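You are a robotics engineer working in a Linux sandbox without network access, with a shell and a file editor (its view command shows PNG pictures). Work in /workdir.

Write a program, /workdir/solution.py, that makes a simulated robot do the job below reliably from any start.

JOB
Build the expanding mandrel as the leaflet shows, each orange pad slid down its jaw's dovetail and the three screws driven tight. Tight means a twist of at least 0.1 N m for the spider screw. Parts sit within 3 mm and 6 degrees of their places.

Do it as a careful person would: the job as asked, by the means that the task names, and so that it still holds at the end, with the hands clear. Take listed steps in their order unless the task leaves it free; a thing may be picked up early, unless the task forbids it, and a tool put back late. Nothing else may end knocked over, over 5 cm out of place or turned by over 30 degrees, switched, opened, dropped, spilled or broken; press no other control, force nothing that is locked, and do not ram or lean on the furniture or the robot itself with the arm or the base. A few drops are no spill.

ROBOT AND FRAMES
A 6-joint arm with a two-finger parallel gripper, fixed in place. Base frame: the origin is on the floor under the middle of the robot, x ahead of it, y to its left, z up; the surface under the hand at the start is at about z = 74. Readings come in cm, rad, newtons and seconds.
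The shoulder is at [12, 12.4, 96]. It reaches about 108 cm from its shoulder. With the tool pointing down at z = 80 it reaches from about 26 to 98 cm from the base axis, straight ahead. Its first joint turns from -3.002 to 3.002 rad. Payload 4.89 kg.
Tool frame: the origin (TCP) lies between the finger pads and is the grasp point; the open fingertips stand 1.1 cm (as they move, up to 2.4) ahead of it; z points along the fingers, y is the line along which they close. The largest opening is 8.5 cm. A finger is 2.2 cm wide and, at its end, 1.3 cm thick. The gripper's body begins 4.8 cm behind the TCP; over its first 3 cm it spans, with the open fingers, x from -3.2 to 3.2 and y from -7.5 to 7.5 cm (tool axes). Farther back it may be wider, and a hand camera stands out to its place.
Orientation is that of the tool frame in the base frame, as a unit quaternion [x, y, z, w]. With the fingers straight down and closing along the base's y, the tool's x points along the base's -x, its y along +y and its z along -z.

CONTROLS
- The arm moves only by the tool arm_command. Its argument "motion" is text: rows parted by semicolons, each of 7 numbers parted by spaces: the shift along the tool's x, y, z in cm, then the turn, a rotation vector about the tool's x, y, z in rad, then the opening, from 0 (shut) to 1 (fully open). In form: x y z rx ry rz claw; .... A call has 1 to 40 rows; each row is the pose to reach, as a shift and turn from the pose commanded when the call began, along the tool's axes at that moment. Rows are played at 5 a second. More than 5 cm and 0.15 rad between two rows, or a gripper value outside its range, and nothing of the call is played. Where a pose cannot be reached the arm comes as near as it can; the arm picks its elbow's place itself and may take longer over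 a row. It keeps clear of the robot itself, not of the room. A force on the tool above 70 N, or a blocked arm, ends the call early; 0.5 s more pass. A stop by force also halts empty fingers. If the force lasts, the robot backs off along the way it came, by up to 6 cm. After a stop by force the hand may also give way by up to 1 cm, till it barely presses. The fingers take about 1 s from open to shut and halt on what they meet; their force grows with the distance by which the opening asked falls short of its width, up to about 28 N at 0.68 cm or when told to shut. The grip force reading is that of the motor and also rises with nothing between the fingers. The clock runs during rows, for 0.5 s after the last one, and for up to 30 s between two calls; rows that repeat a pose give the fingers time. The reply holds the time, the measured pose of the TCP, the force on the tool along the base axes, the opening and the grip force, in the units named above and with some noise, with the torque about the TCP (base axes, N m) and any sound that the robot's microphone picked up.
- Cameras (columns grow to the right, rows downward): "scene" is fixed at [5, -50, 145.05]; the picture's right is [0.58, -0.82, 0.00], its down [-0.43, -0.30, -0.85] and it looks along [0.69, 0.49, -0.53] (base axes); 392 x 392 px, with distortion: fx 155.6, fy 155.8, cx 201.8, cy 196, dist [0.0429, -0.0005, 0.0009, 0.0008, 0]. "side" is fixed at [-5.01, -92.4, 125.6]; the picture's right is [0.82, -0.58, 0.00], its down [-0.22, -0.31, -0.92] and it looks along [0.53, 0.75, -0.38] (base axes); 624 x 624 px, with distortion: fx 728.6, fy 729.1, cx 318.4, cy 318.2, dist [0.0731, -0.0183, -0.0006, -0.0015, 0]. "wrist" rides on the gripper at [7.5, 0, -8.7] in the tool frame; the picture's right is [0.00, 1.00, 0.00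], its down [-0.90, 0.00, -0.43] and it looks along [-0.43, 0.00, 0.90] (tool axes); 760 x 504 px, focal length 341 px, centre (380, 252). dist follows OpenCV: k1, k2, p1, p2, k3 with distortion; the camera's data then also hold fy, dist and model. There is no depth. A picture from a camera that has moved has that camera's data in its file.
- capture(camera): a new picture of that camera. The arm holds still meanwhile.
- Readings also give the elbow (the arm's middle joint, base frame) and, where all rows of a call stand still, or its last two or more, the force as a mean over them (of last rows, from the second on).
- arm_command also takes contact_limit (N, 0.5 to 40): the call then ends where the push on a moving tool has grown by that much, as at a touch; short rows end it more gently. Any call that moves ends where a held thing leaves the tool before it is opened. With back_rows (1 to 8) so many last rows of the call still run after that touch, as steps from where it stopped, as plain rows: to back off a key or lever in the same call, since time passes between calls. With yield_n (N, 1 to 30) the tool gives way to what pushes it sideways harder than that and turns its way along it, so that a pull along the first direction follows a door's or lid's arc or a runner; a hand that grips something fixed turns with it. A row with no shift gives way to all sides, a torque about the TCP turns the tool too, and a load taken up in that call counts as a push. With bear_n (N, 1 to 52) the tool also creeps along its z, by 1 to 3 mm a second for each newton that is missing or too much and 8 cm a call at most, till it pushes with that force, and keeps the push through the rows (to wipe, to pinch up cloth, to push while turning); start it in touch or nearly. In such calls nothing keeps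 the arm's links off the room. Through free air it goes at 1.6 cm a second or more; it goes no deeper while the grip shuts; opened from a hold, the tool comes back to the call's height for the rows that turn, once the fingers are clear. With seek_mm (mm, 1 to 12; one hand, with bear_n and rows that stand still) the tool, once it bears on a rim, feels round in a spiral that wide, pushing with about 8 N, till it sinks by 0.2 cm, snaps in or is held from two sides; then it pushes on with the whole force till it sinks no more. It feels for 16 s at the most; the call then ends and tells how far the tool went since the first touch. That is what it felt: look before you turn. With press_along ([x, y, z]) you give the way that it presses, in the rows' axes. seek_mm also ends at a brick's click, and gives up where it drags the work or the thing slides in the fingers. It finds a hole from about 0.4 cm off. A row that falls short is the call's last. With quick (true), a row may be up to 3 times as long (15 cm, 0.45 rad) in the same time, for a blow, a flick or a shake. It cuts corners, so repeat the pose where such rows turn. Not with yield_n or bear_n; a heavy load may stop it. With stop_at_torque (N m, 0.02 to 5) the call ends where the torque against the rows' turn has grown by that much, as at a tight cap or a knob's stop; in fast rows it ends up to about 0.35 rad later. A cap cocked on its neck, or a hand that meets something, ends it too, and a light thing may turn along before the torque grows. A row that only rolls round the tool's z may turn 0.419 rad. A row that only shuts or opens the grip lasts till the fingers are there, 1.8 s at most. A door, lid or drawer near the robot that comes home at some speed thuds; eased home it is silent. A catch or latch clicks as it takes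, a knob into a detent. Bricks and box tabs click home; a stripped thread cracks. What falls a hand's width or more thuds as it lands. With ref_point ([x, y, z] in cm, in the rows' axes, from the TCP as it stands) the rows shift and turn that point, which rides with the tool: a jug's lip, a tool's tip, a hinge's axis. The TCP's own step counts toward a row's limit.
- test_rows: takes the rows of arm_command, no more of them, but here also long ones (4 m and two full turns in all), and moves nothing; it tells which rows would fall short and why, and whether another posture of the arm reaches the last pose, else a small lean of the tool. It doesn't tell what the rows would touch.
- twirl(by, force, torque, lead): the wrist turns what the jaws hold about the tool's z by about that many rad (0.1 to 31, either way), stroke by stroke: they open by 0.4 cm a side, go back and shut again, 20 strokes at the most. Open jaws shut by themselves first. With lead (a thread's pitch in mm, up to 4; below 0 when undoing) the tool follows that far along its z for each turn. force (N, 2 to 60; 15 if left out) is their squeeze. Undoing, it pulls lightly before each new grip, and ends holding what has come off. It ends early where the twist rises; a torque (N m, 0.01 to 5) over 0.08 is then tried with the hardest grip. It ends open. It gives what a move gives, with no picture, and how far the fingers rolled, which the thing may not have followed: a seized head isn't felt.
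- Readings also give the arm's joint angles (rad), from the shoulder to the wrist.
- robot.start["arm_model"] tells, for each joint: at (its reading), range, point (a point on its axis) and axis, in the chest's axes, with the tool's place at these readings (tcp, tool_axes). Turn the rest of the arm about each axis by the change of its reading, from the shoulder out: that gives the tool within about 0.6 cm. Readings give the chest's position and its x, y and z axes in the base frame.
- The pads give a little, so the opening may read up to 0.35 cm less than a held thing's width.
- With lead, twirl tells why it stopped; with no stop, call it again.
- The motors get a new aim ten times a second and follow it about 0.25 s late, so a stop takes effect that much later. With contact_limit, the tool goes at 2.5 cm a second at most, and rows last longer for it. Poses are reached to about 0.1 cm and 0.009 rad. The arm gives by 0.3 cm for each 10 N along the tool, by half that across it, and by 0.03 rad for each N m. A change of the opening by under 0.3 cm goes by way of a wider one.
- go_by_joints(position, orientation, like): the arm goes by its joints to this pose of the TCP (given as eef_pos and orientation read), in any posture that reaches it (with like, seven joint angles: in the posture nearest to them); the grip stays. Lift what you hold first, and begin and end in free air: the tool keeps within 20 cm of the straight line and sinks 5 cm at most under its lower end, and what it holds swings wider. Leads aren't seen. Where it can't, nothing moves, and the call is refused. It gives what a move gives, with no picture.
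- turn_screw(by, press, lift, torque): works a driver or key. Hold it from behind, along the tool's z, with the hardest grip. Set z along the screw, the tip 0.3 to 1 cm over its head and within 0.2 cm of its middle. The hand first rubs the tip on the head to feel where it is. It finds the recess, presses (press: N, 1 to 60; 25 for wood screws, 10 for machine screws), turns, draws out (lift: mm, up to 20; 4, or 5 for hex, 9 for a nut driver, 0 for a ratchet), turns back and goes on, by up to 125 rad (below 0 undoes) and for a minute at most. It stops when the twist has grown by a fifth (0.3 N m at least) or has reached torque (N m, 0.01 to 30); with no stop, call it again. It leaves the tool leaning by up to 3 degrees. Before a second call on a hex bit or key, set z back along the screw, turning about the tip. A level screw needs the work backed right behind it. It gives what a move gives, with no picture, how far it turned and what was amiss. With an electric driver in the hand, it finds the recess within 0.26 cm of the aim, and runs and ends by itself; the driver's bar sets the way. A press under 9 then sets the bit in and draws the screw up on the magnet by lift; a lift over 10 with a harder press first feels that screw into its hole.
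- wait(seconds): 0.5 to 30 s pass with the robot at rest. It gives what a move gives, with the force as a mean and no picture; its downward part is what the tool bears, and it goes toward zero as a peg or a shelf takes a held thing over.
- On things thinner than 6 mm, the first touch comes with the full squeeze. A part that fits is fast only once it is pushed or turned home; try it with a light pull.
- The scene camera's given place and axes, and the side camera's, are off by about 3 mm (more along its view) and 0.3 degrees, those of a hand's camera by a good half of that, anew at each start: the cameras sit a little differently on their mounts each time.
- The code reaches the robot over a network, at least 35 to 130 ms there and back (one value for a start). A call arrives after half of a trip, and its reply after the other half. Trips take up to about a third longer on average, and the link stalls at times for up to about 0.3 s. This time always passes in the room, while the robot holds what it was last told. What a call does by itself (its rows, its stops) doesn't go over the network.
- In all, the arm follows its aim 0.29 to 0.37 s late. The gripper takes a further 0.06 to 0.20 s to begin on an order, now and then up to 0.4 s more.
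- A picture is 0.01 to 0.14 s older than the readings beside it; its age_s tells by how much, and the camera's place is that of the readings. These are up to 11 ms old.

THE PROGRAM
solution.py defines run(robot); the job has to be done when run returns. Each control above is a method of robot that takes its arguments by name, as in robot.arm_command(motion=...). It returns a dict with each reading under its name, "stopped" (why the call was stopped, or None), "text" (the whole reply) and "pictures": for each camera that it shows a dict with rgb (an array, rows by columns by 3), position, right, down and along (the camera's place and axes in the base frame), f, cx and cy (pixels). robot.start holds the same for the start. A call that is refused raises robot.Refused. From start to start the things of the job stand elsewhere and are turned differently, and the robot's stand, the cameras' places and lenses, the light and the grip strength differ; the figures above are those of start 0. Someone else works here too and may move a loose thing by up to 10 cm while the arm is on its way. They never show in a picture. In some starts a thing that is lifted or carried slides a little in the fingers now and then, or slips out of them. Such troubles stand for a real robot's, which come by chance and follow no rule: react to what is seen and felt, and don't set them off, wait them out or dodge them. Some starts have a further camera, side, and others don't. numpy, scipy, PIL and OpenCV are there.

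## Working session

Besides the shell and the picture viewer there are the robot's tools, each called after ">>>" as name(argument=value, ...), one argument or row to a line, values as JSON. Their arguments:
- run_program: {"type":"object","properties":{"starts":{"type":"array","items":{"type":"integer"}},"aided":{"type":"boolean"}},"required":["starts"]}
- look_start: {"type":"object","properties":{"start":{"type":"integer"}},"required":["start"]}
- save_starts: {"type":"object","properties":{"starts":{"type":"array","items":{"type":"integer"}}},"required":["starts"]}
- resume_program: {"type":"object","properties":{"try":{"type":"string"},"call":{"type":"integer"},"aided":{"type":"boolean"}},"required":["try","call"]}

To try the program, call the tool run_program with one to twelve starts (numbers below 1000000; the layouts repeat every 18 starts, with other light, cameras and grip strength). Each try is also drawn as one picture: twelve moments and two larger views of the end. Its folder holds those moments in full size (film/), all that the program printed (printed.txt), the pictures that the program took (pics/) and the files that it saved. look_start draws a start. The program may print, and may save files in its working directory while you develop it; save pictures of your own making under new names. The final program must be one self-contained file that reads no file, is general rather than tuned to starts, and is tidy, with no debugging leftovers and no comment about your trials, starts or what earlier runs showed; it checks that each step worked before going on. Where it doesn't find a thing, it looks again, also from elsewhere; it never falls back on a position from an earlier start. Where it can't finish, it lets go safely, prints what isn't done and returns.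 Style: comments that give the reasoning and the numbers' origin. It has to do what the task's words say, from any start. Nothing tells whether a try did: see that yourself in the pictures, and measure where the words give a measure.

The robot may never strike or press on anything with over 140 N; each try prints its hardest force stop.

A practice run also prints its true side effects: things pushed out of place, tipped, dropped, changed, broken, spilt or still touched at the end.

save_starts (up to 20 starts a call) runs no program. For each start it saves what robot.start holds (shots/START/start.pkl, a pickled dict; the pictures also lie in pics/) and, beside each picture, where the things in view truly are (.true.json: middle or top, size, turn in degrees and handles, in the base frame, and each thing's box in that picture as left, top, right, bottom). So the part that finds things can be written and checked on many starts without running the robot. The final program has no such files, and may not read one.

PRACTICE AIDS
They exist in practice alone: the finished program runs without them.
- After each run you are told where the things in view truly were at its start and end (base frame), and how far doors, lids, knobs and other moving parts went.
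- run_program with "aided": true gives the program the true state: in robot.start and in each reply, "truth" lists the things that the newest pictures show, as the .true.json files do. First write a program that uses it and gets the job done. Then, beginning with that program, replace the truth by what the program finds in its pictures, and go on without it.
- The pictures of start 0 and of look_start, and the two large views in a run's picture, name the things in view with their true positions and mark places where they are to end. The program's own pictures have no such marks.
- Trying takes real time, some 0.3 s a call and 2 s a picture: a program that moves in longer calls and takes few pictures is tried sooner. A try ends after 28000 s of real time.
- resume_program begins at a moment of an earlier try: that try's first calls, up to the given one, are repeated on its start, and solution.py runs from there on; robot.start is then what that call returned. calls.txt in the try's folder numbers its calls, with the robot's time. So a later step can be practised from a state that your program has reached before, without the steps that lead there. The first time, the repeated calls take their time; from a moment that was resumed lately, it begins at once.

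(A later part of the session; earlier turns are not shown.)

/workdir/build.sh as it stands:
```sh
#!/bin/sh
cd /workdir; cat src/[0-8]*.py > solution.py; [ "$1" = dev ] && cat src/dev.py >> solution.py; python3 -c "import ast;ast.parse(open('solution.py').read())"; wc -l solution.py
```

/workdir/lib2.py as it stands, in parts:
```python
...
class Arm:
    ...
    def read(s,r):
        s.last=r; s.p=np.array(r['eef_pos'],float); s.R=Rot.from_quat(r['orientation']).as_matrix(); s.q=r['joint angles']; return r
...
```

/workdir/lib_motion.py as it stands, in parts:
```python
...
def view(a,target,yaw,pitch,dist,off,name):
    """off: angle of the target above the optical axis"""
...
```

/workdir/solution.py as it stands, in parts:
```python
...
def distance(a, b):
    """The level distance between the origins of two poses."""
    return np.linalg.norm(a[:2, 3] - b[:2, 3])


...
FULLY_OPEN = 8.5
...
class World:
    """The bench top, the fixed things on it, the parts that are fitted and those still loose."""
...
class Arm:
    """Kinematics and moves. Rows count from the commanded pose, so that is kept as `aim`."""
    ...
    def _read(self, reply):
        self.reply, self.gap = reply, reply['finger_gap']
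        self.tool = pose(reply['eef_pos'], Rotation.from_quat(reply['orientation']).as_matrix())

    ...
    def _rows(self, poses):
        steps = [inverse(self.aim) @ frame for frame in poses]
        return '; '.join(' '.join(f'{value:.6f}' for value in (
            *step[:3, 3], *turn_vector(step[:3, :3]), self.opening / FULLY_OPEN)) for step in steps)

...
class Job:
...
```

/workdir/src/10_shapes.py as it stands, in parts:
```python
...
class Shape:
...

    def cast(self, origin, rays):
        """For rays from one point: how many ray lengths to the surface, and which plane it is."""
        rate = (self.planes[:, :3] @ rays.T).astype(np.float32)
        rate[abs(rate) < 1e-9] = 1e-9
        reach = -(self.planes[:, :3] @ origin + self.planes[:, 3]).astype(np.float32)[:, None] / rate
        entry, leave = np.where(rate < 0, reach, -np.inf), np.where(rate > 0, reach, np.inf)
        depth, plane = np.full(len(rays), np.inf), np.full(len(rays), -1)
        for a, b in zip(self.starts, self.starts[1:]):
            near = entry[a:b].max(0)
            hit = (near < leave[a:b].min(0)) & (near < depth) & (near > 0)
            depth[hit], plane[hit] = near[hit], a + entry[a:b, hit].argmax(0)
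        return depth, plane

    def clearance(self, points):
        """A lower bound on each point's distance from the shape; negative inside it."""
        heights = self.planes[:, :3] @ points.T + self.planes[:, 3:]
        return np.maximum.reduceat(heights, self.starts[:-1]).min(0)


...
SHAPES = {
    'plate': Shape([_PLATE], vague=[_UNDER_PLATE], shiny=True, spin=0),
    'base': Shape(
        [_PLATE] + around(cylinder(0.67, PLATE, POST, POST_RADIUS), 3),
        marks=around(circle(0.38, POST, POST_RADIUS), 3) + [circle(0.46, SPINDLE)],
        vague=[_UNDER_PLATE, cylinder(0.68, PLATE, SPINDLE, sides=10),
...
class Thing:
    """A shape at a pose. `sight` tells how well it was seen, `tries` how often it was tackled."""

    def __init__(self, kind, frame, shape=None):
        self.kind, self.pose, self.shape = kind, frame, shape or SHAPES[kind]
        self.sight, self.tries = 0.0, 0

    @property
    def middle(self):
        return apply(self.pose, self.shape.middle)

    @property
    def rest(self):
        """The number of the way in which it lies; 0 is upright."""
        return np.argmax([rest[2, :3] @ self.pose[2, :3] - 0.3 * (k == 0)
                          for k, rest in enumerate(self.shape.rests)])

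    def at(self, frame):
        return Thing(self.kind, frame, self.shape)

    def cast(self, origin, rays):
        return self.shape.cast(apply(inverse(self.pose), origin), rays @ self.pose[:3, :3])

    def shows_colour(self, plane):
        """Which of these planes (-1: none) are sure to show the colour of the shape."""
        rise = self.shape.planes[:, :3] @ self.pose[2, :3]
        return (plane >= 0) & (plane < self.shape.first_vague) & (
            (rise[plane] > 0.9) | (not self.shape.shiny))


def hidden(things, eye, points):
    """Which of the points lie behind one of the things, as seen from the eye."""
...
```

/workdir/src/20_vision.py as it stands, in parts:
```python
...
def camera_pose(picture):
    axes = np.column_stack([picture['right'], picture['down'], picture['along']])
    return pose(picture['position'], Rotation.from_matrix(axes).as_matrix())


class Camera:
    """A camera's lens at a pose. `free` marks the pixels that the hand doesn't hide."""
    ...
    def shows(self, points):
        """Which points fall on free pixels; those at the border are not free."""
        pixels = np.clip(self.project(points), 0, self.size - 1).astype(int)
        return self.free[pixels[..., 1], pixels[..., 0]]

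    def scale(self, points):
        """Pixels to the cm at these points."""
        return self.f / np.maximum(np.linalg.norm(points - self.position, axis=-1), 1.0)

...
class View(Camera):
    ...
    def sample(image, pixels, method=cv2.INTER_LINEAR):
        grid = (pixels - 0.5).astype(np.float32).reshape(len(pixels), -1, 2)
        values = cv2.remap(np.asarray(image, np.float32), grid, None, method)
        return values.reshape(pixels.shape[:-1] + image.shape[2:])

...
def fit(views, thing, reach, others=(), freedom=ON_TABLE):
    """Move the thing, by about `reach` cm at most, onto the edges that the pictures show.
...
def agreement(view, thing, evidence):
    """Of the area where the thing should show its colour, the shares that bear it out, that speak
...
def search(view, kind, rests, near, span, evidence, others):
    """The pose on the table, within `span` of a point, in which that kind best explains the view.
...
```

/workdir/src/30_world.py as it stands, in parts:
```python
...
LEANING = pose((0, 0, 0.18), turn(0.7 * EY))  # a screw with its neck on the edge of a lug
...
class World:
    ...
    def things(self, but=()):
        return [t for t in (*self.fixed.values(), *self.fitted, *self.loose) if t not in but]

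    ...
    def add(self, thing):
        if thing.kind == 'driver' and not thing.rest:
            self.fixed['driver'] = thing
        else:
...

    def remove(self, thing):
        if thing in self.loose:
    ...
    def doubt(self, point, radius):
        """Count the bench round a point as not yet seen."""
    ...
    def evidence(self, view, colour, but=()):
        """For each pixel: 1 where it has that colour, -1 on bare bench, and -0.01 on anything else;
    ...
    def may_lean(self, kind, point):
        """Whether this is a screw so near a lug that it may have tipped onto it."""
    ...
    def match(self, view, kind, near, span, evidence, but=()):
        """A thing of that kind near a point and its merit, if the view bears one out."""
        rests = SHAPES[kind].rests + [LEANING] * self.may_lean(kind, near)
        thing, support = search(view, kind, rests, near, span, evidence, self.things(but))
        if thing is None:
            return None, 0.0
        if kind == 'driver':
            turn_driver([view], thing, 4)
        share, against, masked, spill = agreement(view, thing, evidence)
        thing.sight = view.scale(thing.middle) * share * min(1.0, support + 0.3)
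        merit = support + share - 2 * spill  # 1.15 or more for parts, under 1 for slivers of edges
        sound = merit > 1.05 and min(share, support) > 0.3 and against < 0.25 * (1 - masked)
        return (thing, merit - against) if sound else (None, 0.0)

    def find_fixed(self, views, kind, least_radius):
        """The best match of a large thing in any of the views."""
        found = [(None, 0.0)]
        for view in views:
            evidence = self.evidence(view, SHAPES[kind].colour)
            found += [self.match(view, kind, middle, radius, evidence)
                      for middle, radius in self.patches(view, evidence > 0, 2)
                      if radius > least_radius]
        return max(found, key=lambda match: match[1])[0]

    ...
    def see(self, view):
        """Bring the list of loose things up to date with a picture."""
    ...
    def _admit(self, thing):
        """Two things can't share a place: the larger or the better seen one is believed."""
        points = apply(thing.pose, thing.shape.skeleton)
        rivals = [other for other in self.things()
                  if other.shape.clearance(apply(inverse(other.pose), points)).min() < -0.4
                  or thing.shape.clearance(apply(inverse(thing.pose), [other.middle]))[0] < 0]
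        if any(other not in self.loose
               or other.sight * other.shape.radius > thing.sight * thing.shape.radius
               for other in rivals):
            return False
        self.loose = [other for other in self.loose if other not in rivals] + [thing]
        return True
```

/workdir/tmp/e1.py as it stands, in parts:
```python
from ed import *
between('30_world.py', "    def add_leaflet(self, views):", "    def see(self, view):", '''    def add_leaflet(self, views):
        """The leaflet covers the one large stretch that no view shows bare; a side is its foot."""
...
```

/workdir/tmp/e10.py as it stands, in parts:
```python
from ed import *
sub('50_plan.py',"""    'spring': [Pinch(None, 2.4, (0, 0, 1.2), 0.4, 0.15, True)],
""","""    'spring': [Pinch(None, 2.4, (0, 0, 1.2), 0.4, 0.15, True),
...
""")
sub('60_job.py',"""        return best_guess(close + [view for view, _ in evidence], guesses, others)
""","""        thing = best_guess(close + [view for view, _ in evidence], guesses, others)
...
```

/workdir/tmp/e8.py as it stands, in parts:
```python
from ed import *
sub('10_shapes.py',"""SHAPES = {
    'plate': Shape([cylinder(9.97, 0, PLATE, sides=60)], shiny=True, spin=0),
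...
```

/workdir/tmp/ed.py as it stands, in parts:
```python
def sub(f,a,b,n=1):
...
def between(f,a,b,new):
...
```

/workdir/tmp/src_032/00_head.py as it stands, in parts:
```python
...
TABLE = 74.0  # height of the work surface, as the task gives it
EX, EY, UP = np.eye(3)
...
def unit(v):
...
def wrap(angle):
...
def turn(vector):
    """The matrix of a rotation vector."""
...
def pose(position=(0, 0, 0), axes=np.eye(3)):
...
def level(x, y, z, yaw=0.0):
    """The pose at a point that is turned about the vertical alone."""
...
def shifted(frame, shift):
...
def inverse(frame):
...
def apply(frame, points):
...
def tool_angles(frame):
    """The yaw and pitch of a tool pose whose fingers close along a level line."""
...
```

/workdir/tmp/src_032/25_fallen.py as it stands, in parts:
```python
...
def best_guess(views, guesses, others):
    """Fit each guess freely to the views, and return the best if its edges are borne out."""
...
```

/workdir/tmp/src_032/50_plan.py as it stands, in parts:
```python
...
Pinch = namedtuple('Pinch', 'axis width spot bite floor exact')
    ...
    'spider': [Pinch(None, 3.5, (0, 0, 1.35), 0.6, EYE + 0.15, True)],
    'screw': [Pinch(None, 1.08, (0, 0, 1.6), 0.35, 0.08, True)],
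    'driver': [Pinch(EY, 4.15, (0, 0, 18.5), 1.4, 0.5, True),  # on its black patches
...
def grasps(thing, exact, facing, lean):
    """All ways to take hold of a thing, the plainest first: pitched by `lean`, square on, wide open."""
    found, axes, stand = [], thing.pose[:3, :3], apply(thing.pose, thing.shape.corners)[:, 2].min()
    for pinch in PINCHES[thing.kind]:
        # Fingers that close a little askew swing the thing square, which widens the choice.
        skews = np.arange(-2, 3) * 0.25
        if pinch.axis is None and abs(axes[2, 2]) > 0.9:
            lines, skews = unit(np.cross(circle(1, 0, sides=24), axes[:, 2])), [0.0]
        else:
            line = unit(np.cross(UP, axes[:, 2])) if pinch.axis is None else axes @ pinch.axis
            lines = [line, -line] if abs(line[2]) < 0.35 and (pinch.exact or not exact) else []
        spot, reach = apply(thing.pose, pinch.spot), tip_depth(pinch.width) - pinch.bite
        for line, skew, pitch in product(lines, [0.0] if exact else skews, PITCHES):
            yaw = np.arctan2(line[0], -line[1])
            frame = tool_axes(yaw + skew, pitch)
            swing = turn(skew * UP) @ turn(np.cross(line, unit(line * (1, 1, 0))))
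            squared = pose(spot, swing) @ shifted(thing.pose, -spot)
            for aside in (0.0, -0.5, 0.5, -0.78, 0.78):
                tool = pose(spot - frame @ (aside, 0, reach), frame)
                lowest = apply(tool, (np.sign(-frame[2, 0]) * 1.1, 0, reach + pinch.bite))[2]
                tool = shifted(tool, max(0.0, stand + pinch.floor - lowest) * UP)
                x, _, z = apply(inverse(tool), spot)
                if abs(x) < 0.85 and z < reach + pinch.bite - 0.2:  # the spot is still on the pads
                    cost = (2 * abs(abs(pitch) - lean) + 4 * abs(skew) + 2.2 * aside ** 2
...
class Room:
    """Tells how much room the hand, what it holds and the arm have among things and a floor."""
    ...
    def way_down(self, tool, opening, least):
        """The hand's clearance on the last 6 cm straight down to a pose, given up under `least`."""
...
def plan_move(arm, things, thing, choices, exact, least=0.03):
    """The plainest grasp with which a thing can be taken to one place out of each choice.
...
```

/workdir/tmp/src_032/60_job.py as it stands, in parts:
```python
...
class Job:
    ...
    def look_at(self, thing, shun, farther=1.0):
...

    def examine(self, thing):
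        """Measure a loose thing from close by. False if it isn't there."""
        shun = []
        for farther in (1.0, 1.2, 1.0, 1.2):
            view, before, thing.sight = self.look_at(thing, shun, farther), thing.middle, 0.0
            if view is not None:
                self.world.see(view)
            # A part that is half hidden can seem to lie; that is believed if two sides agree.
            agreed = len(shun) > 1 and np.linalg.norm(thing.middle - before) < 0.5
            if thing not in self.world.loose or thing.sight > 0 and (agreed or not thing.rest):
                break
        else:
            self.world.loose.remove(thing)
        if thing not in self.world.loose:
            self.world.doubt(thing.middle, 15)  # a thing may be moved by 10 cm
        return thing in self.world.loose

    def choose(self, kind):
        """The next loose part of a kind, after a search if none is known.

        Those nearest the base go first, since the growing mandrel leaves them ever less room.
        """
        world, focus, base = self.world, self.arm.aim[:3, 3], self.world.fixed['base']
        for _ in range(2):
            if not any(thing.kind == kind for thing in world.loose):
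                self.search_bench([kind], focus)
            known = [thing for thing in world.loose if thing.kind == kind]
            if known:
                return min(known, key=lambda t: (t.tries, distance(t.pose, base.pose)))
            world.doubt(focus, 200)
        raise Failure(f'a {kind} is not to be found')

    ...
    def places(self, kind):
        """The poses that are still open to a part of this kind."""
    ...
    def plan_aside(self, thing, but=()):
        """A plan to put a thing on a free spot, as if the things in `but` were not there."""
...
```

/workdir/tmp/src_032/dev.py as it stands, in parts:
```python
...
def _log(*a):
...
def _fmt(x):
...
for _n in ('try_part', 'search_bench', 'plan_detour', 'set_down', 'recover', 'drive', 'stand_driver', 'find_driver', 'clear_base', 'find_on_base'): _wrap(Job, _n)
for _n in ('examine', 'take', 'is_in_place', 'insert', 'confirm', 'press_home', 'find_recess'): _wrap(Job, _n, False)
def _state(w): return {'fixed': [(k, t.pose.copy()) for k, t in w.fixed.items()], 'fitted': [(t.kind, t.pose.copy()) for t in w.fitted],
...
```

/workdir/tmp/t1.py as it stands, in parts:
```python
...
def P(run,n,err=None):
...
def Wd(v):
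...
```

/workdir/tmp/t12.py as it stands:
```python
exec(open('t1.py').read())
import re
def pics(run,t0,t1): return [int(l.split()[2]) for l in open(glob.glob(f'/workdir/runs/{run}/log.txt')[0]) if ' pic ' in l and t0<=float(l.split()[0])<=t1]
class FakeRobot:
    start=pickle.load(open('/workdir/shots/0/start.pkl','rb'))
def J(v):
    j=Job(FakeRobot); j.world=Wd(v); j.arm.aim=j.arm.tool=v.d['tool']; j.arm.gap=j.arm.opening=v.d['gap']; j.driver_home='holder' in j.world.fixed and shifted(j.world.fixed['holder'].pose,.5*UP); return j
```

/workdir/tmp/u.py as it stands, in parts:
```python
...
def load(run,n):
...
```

```bash
cd /workdir/tmp && python3 - <<'E'
from ed import *
sub('30_world.py','''        rests = SHAPES[kind].rests + [LEANING] * self.may_lean(kind, near)
''','''        by_lug = self.may_lean(kind, near)
        rests = SHAPES[kind].rests + [LEANING] * by_lug
''')
sub('30_world.py','''        share, against, masked, spill = agreement(view, thing, evidence)
''','''        share, against, masked, spill = agreement(view, thing, evidence)
        share += 0.25 * masked * by_lug  # against the lug, only its edges can speak for it
''')
sub('30_world.py','''    def find_fixed(self''','''    def measure_slant(self, views, screw):
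        """Fit a screw freely to views from several sides. False if they don't bear it out."""
        guesses = [self.match(view, 'screw', screw.middle, 1.0,
                              self.evidence(view, 'grey', [screw]), [screw])[0] for view in views]
        best = any(guesses) and best_guess(views, [*filter(None, guesses), screw.at(screw.pose)],
                                           self.things([screw]))
        if best:
            upright = level(*apply(best.pose, 1.6 * UP)[:2], TABLE)  # under its head
            screw.pose = upright if best.pose[2, 2] > np.cos(0.25) else best.pose
            screw.sight = max(view.scale(screw.middle) for view in views)
        return bool(best)

    def find_fixed(self''')
between('60_job.py','    def examine(self, thing):','    def choose(self','''    def examine(self, thing):
        """Measure a loose thing from close by. False if it isn't there."""
        world, shun, views = self.world, [], []
        for farther in (1.0, 1.2, 1.0, 1.2):
            view, before, thing.sight = self.look_at(thing, shun, farther), thing.middle, 0.0
            if view is not None:
                views.append(view)
                world.see(view)
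            # A part that is half hidden can seem to lie; that is believed if two sides agree.
            agreed = len(shun) > 1 and np.linalg.norm(thing.middle - before) < 0.5
            if thing not in world.loose:
                break
            if world.may_lean(thing.kind, thing.middle):
                if len(views) > 2 and world.measure_slant(views, thing):
                    return True
            elif thing.sight > 0 and (agreed or not thing.rest):
                return True
        else:
            world.loose.remove(thing)
        world.doubt(thing.middle, 15)  # a thing may be moved by 10 cm
        return False

''')
sub('50_plan.py',"""    'screw': [Pinch(None, 1.08, (0, 0, 1.6), 0.35, 0.08, True)],""","""    'screw': [Pinch(None, 1.08, (0, 0, 1.6), 0.35, 0.08, True),
              Pinch(UP, 1.8, (0, 0, 0.9), 0.25, 0.08, False)],""")
sub('50_plan.py',"if pinch.axis is None and abs(axes[2, 2]) > 0.9:","if pinch.axis is None and abs(axes[2, 2]) > (0.9 if exact else 0.6):")
E
cat > t56.py <<'E'
exec(open('t12.py').read())
X=np.array((17.44,71.8,74.8)); import random; random.seed(1)
for run in ('032_start122','028_start14'):
  N=len(glob.glob(f'/workdir/runs/{run}/p*.pkl')); V=[]
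  for n in range(55,min(N,149)+1):
    d=pickle.load(open(f'/workdir/runs/{run}/p{n:03d}.pkl','rb')); c=Camera(dict(d['picture'],rgb=np.zeros((504,760,3))),camera_pose(d['picture']))
    if not(c.shows(X) and c.scale(X)>11): continue
    v=P(run,n); w=Wd(v)
    if v.shows(X) and not hidden([*w.fixed.values()]+w.fitted,v.position,np.array([X+(0,0,.3)]))[0]: V.append(v)
  out=[]; k=0
  while k<8:
    vs=random.sample(V,3); Y=[tool_angles(v.d['tool'])[0] for v in vs]
    if min(abs(wrap(Y[i]-Y[i-1])) for i in range(3))<.6: continue
    k+=1; w=Wd(V[-1]); w.loose=[t for t in w.loose if np.linalg.norm(t.middle-X)>2.5]
    w.see(vs[0]); S=[t for t in w.loose if np.linalg.norm(t.middle-X)<2.5]
    if not S: out.append('unseen'); continue
    s=S[0]; r=w.measure_slant(vs,s)
    out.append('%s %.0f %s'%(r,np.degrees(np.arccos(s.pose[2,2])),(apply(s.pose,(0,0,1.6))-(17.43,71.37,75.43)).round(2)))
  print(run,len(V),*out,sep='\n  ')
  if '122' in run:
    j=J(V[-1]); j.world=w; t0=time.time()
    p=plan_move(j.arm,w.things(),s,[j.places('screw')],True); print('exact',p and p.grasp.cost,time.time()-t0)
    p=j.plan_aside(s); print('aside',p and (p.grasp.cost,p.grasp.opening,p.grasp.width,tool_angles(p.grasp.tool),p.grasp.tool[:3,3],apply(p.grasp.tool,(0,0,2.43)),apply(inverse(p.grasp.tool),apply(s.pose,(0,0,1.6))),p.grasp.held.pose[:3,2],Room(j.arm,w.things([s])).way_down(p.grasp.tool,p.grasp.opening,0)),time.time()-t0)
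E
python3 t56.py
```

```text
032_start122
  33
  True 74 [ 0.07 -0.43 -0.74]
  True 62 [ 0.01 -0.39 -0.77]
  True 40 [-0.03 -0.    0.11]
  True 40 [-0.02  0.    0.1 ]
  True 39 [-0.05  0.   -0.04]
  unseen
  True 39 [ 0.04  0.   -0.12]
  True 40 [ 0.08  0.09 -0.24]
exact None 1.202627182006836
aside None 31.60763716697693
028_start14
  11
  True 84 [ 0.38 -0.68 -0.81]
  True 81 [ 0.46 -0.63 -0.9 ]
  True 43 [-0.06 -0.1  -0.05]
  True 39 [-0.08 -0.11 -0.03]
  True 86 [ 0.39 -0.61 -0.89]
  True 41 [-0.1  -0.12 -0.03]
  True 41 [-0.1  -0.12 -0.02]
  True 79 [ 0.34 -0.59 -0.77]
```

```bash
cd /workdir/tmp && cat > t57.py <<'E'
exec(open('t12.py').read())
v=P('032_start122',148); j=J(v); w=j.world; X=np.array((17.44,71.8,74.8))
w.loose=[t for t in w.loose if np.linalg.norm(t.middle-X)>2.5]
R=turn(-np.pi/2*UP)@turn(.69*EY); s=Thing('screw',pose(np.array([17.43,71.37,75.43])-R@(0,0,1.6),R)); w.loose.append(s); print(s.pose[:3,3],s.rest,apply(s.pose,s.shape.corners)[:,2].min())
oth=Room(j.arm,w.things([s])); me=Room(j.arm,[s]); G=grasps(s,False,0,0); print(len(G))
R_=[]
for g in G:
    if g.opening>2 : continue
    r=oth.way_down(g.tool,g.opening,0.0)
    if r>0.0: R_.append((r,me.way_down(g.tool,g.opening,-1),g.cost,np.degrees(tool_angles(g.tool)[0]),tool_angles(g.tool)[1],*apply(inverse(g.tool),apply(s.pose,(0,0,1.6))),g.held.pose[1,2]))
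print(len(R_)); print(np.array(sorted(R_,key=lambda r:-min(r[0],r[1]))[:14]).round(2))
E
python3 t57.py
```

```text
[17.43  72.388 74.196] 1 74.01631007860829
4272
285
[[  0.28   0.28   2.36 135.     0.1   -0.78   0.     2.08  -0.02]
 [  0.28   0.28   2.28 -45.    -0.1    0.78   0.     2.08   0.02]
 [  0.29   0.27   2.48 -45.    -0.2    0.78  -0.     2.08   0.02]
 [  0.29   0.27   2.56 135.     0.2   -0.78   0.     2.08  -0.02]
 [  0.29   0.27   2.26 -30.    -0.1    0.78   0.     2.08   0.04]
 [  0.29   0.27   2.37 150.     0.1   -0.78   0.     2.08  -0.04]
 [  0.29   0.26   2.06 -30.     0.     0.78   0.     2.08   0.04]
 [  0.29   0.26   2.17 150.     0.    -0.78   0.     2.08  -0.04]
 [  0.24   0.27   2.46 -30.    -0.2    0.78   0.     2.08   0.04]
 [  0.24   0.27   2.57 150.     0.2   -0.78   0.     2.08  -0.04]
 [  0.31   0.23   1.69 -45.    -0.2    0.5   -0.     2.08   0.02]
 [  0.31   0.23   1.77 135.     0.2   -0.5    0.     2.08  -0.02]
 [  0.22   0.21   3.09 -45.    -0.9   -0.5    0.     2.08   0.02]
 [  0.22   0.21   3.17 135.     0.9    0.5   -0.     2.08  -0.02]]
```

```bash
cd /workdir/tmp && python3 - <<'E'
from ed import *
sub('50_plan.py',"turn(np.cross(line, unit(line * (1, 1, 0))))","turn(np.arcsin(line[2]) * unit(np.cross(UP, line)))")
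between('30_world.py','    def measure_slant(self','    def find_fixed(self','''    def measure_slant(self, views, screw):
        """Fit a screw freely to views from several sides. False if they don't bear it out."""
        others, guesses = self.things([screw]), []
        for view, rest in product(views, screw.shape.rests + [LEANING]):
            evidence = self.evidence(view, 'grey', [screw])
            guess = search(view, 'screw', [rest], screw.middle, 1.0, evidence, others)[0]
            if guess is not None:
                fit(views, guess, 0.3, others, np.eye(6))
                # Its tip has to be on the bench, and its head outside the lug.
                if abs(guess.bottom - TABLE) < 0.3 and all(guess.gap(t) > -0.2 for t in others):
                    guesses.append(guess)
        best = guesses and best_guess(views, guesses, others)
        if best:
            upright = level(*apply(best.pose, 1.6 * UP)[:2], TABLE)  # under its head
            screw.pose = upright if best.pose[2, 2] > np.cos(0.25) else shifted(
                best.pose, (TABLE - best.bottom) * UP)
            screw.sight = max(view.scale(screw.middle) for view in views)
        return bool(best)

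''')
between('30_world.py',"        points = apply(thing.pose, thing.shape.skeleton)\n        rivals","        if any(other not in self.loose",'''        rivals = [other for other in self.things() if thing.gap(other) < -0.4
                  or thing.shape.clearance(apply(inverse(thing.pose), [other.middle]))[0] < 0]
''')
sub('10_shapes.py','''    @property
    def rest(self):''','''    @property
    def bottom(self):
        return apply(self.pose, self.shape.corners)[:, 2].min()

    @property
    def rest(self):''')
sub('10_shapes.py','''    def cast(self, origin, rays):
        return self.shape.cast(''','''    def gap(self, other):
        """How near it comes to another thing; negative if it reaches into it."""
        points = apply(inverse(other.pose) @ self.pose, self.shape.skeleton)
        return other.shape.clearance(points).min()

    def cast(self, origin, rays):
        return self.shape.cast(''')
sub('50_plan.py',"found, axes, stand = [], thing.pose[:3, :3], apply(thing.pose, thing.shape.corners)[:, 2].min()","found, axes, stand = [], thing.pose[:3, :3], thing.bottom")
E
python3 t56.py
```

```text
032_start122
  33
  True 41 [ 0.01 -0.02 -0.04]
  True 34 [-0.07 -0.02  0.05]
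  True 40 [-0.03 -0.01 -0.03]
  True 40 [-0.02  0.   -0.02]
  True 0 [-0.05  0.04  0.17]
  unseen
  True 46 [ 0.06  0.03 -0.11]
  True 39 [ 0.08  0.1  -0.01]
exact None 1.174595594406128
aside (np.float64(1.3631711139312441), 2.38, 1.08, (np.float64(-0.7853981633974485), np.float64(-0.4)), array([16.61 , 72.364, 77.14 ]), array([17.279, 71.695, 74.902]), array([0.5  , 0.   , 2.079]), array([ 0.754,  0.   , -0.657]), np.float64(0.35668133814449154)) 13.204406976699829
028_start14
  11
  True 41 [-0.09 -0.13 -0.03]
  True 44 [-0.06 -0.15 -0.08]
  True 43 [-0.06 -0.1  -0.07]
  True 39 [-0.09 -0.1  -0.  ]
  True 41 [-0.09 -0.09 -0.04]
  True 41 [-0.1  -0.12 -0.04]
  True 46 [-0.09 -0.26 -0.11]
  True 41 [-0.1  -0.12 -0.04]
```

```bash
cd /workdir/tmp && cat > t58.py <<'E'
exec(open('t12.py').read())
import os,random; random.seed(0); done=set()
for run in sorted(glob.glob('/workdir/runs/0[23][0-9]_start*'))[::-1]:
    n=os.path.basename(run); lay=int(n.split('start')[1])%18
    if n[:3] not in ('025','028','032') or lay in done or lay==14: continue
    L_=open(run+'/log.txt').read()
    M=[(float(m.group(1)),np.array(m.group(2).split(),float),m.group(3)) for m in re.finditer(r'(\d+) +< examine <screw \[([^\]]*)\] y\S+ r(\d) \S+ = True',L_)]
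    if not M: continue
    done.add(lay); w=Wd(P(n,40)); 
    for t,p,r in M:
        if not w.may_lean('screw',p): continue
        V=[]
        for k in pics(n,100,t):
            d=pickle.load(open(f'{run}/p{k:03d}.pkl','rb')); c=Camera(dict(d['picture'],rgb=np.zeros((504,760,3))),camera_pose(d['picture']))
            X=p+(0,0,1.2)
            if c.shows(X) and c.scale(X)>11:
                v=P(n,k); w=Wd(v)
                if v.shows(X) and not hidden([*w.fixed.values()]+w.fitted,v.position,np.array([X]))[0]: V.append(v)
        out=[]
        for _ in range(400):
            if len(out)>4 or len(V)<3: break
            vs=random.sample(V,3); Y=[tool_angles(v.d['tool'])[0] for v in vs]
            if min(abs(wrap(Y[i]-Y[i-1])) for i in range(3))<.6: continue
            w=Wd(V[-1]); w.loose=[t for t in w.loose if np.linalg.norm(t.middle-p)>2]; s=Thing('screw',level(*(p+(.2,-.2,0))[:2],74)); w.loose.append(s)
            ok=w.measure_slant(vs,s); out.append('%s %.0f %s'%(ok,np.degrees(np.arccos(s.pose[2,2])),(s.pose[:3,3]-p).round(2)))
        print(n,p,r,len(V),out)
print(sorted(done))
E
timeout 550 python3 t58.py
```

```text
[0, 1, 2, 3, 4, 5, 6, 7, 8, 10, 11, 12, 13, 15, 16, 17]
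```

```bash
cd /workdir && cat > tmp/inject2.py <<'E'

# dev only: let go of carried things over the base, and of the driver, to exercise the recovery
_LIMIT = 2700
_rng = None
_take = Job.take
def _t(self, plan):
    global _rng
    if _rng is None:
        _rng = np.random.default_rng(int(abs(self.robot.start['eef_pos'][0] * 1000) + abs(self.world.fixed['base'].pose[0, 3] * 100)))
        _S['drops'] = set(_rng.choice(np.arange(2, 20), 2, replace=False)); _S['lifts'] = 0; _S['drv'] = 1
        if np.hypot(*(self.world.fixed['base'].pose[:2, 3] - (29.5, 70.1))) < 1.5: _S['drops'] = set(); _S['drv'] = 0
        _log('INJECT at', sorted(_S['drops']))
    r = _take(self, plan); _S['slip'] = _S['over'] = None; _S['lifts'] += r
    if r and plan.thing.kind == 'driver':
        if _S['drv']: _S['slip'] = self.arm.reply['t'] + _rng.uniform(1.5, 6.5)
    elif r and _S['lifts'] in _S['drops']: _S['over'] = True
    return r
Job.take = _t
_p2 = Arm.play
def _pi(self, poses, **o):
    j = _S['job']; k = len(poses)
    if j.held and not o:
        if _S.get('slip'): k = max(0, int((_S['slip'] - self.reply['t'] - 0.3) * 5))
        if _S.get('over'):
            near = [i for i, p in enumerate(poses) if distance(p, j.world.fixed['base'].pose) < 9.5]
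            if near: k = max(0, near[0] - 1 + int(_rng.integers(0, 2)))
    if k < len(poses):
        poses = poses[:k + 1]; poses += poses[-1:] * 4; poses = poses[:40]; rows = self._rows(poses).split('; '); w = min(1, (j.held.width + 1.2) / FULLY_OPEN)
        rows = [r if i < k else r.rsplit(' ', 1)[0] + ' %.3f' % w for i, r in enumerate(rows)]
        self._read(self.robot.arm_command(motion='; '.join(rows))); self.aim = self.tool; _S['slip'] = _S['over'] = None
        if j.held.held.kind == 'driver': _S['drv'] = 0
        _log('stop', self.tool[:3, 3], 'INJECTED left the tool', j.held.held.kind); self.reply['stopped'] = 'injected'; return False
    if o and not (j.held and j.held.held.kind == 'driver'): _S['slip'] = None
    return _p2(self, poses, **o)
Arm.play = _pi
E
sed -i "s/'press_home', 'find_recess')/'press_home', 'find_recess', 'accept')/" src/dev.py; cat >> src/dev.py <<'E'
_ms = World.measure_slant
def _m(self, views, screw):
    r = _ms(self, views, screw); _log('slant', r, _fmt(screw), 'tilt %.0f' % np.degrees(np.arccos(screw.pose[2, 2])), apply(screw.pose, (0, 0, 1.6))); return r
World.measure_slant = _m
E
./build.sh dev && cat tmp/inject2.py >> solution.py && python3 -c "import ast;ast.parse(open('solution.py').read())"
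```

```text
2220 solution.py
```

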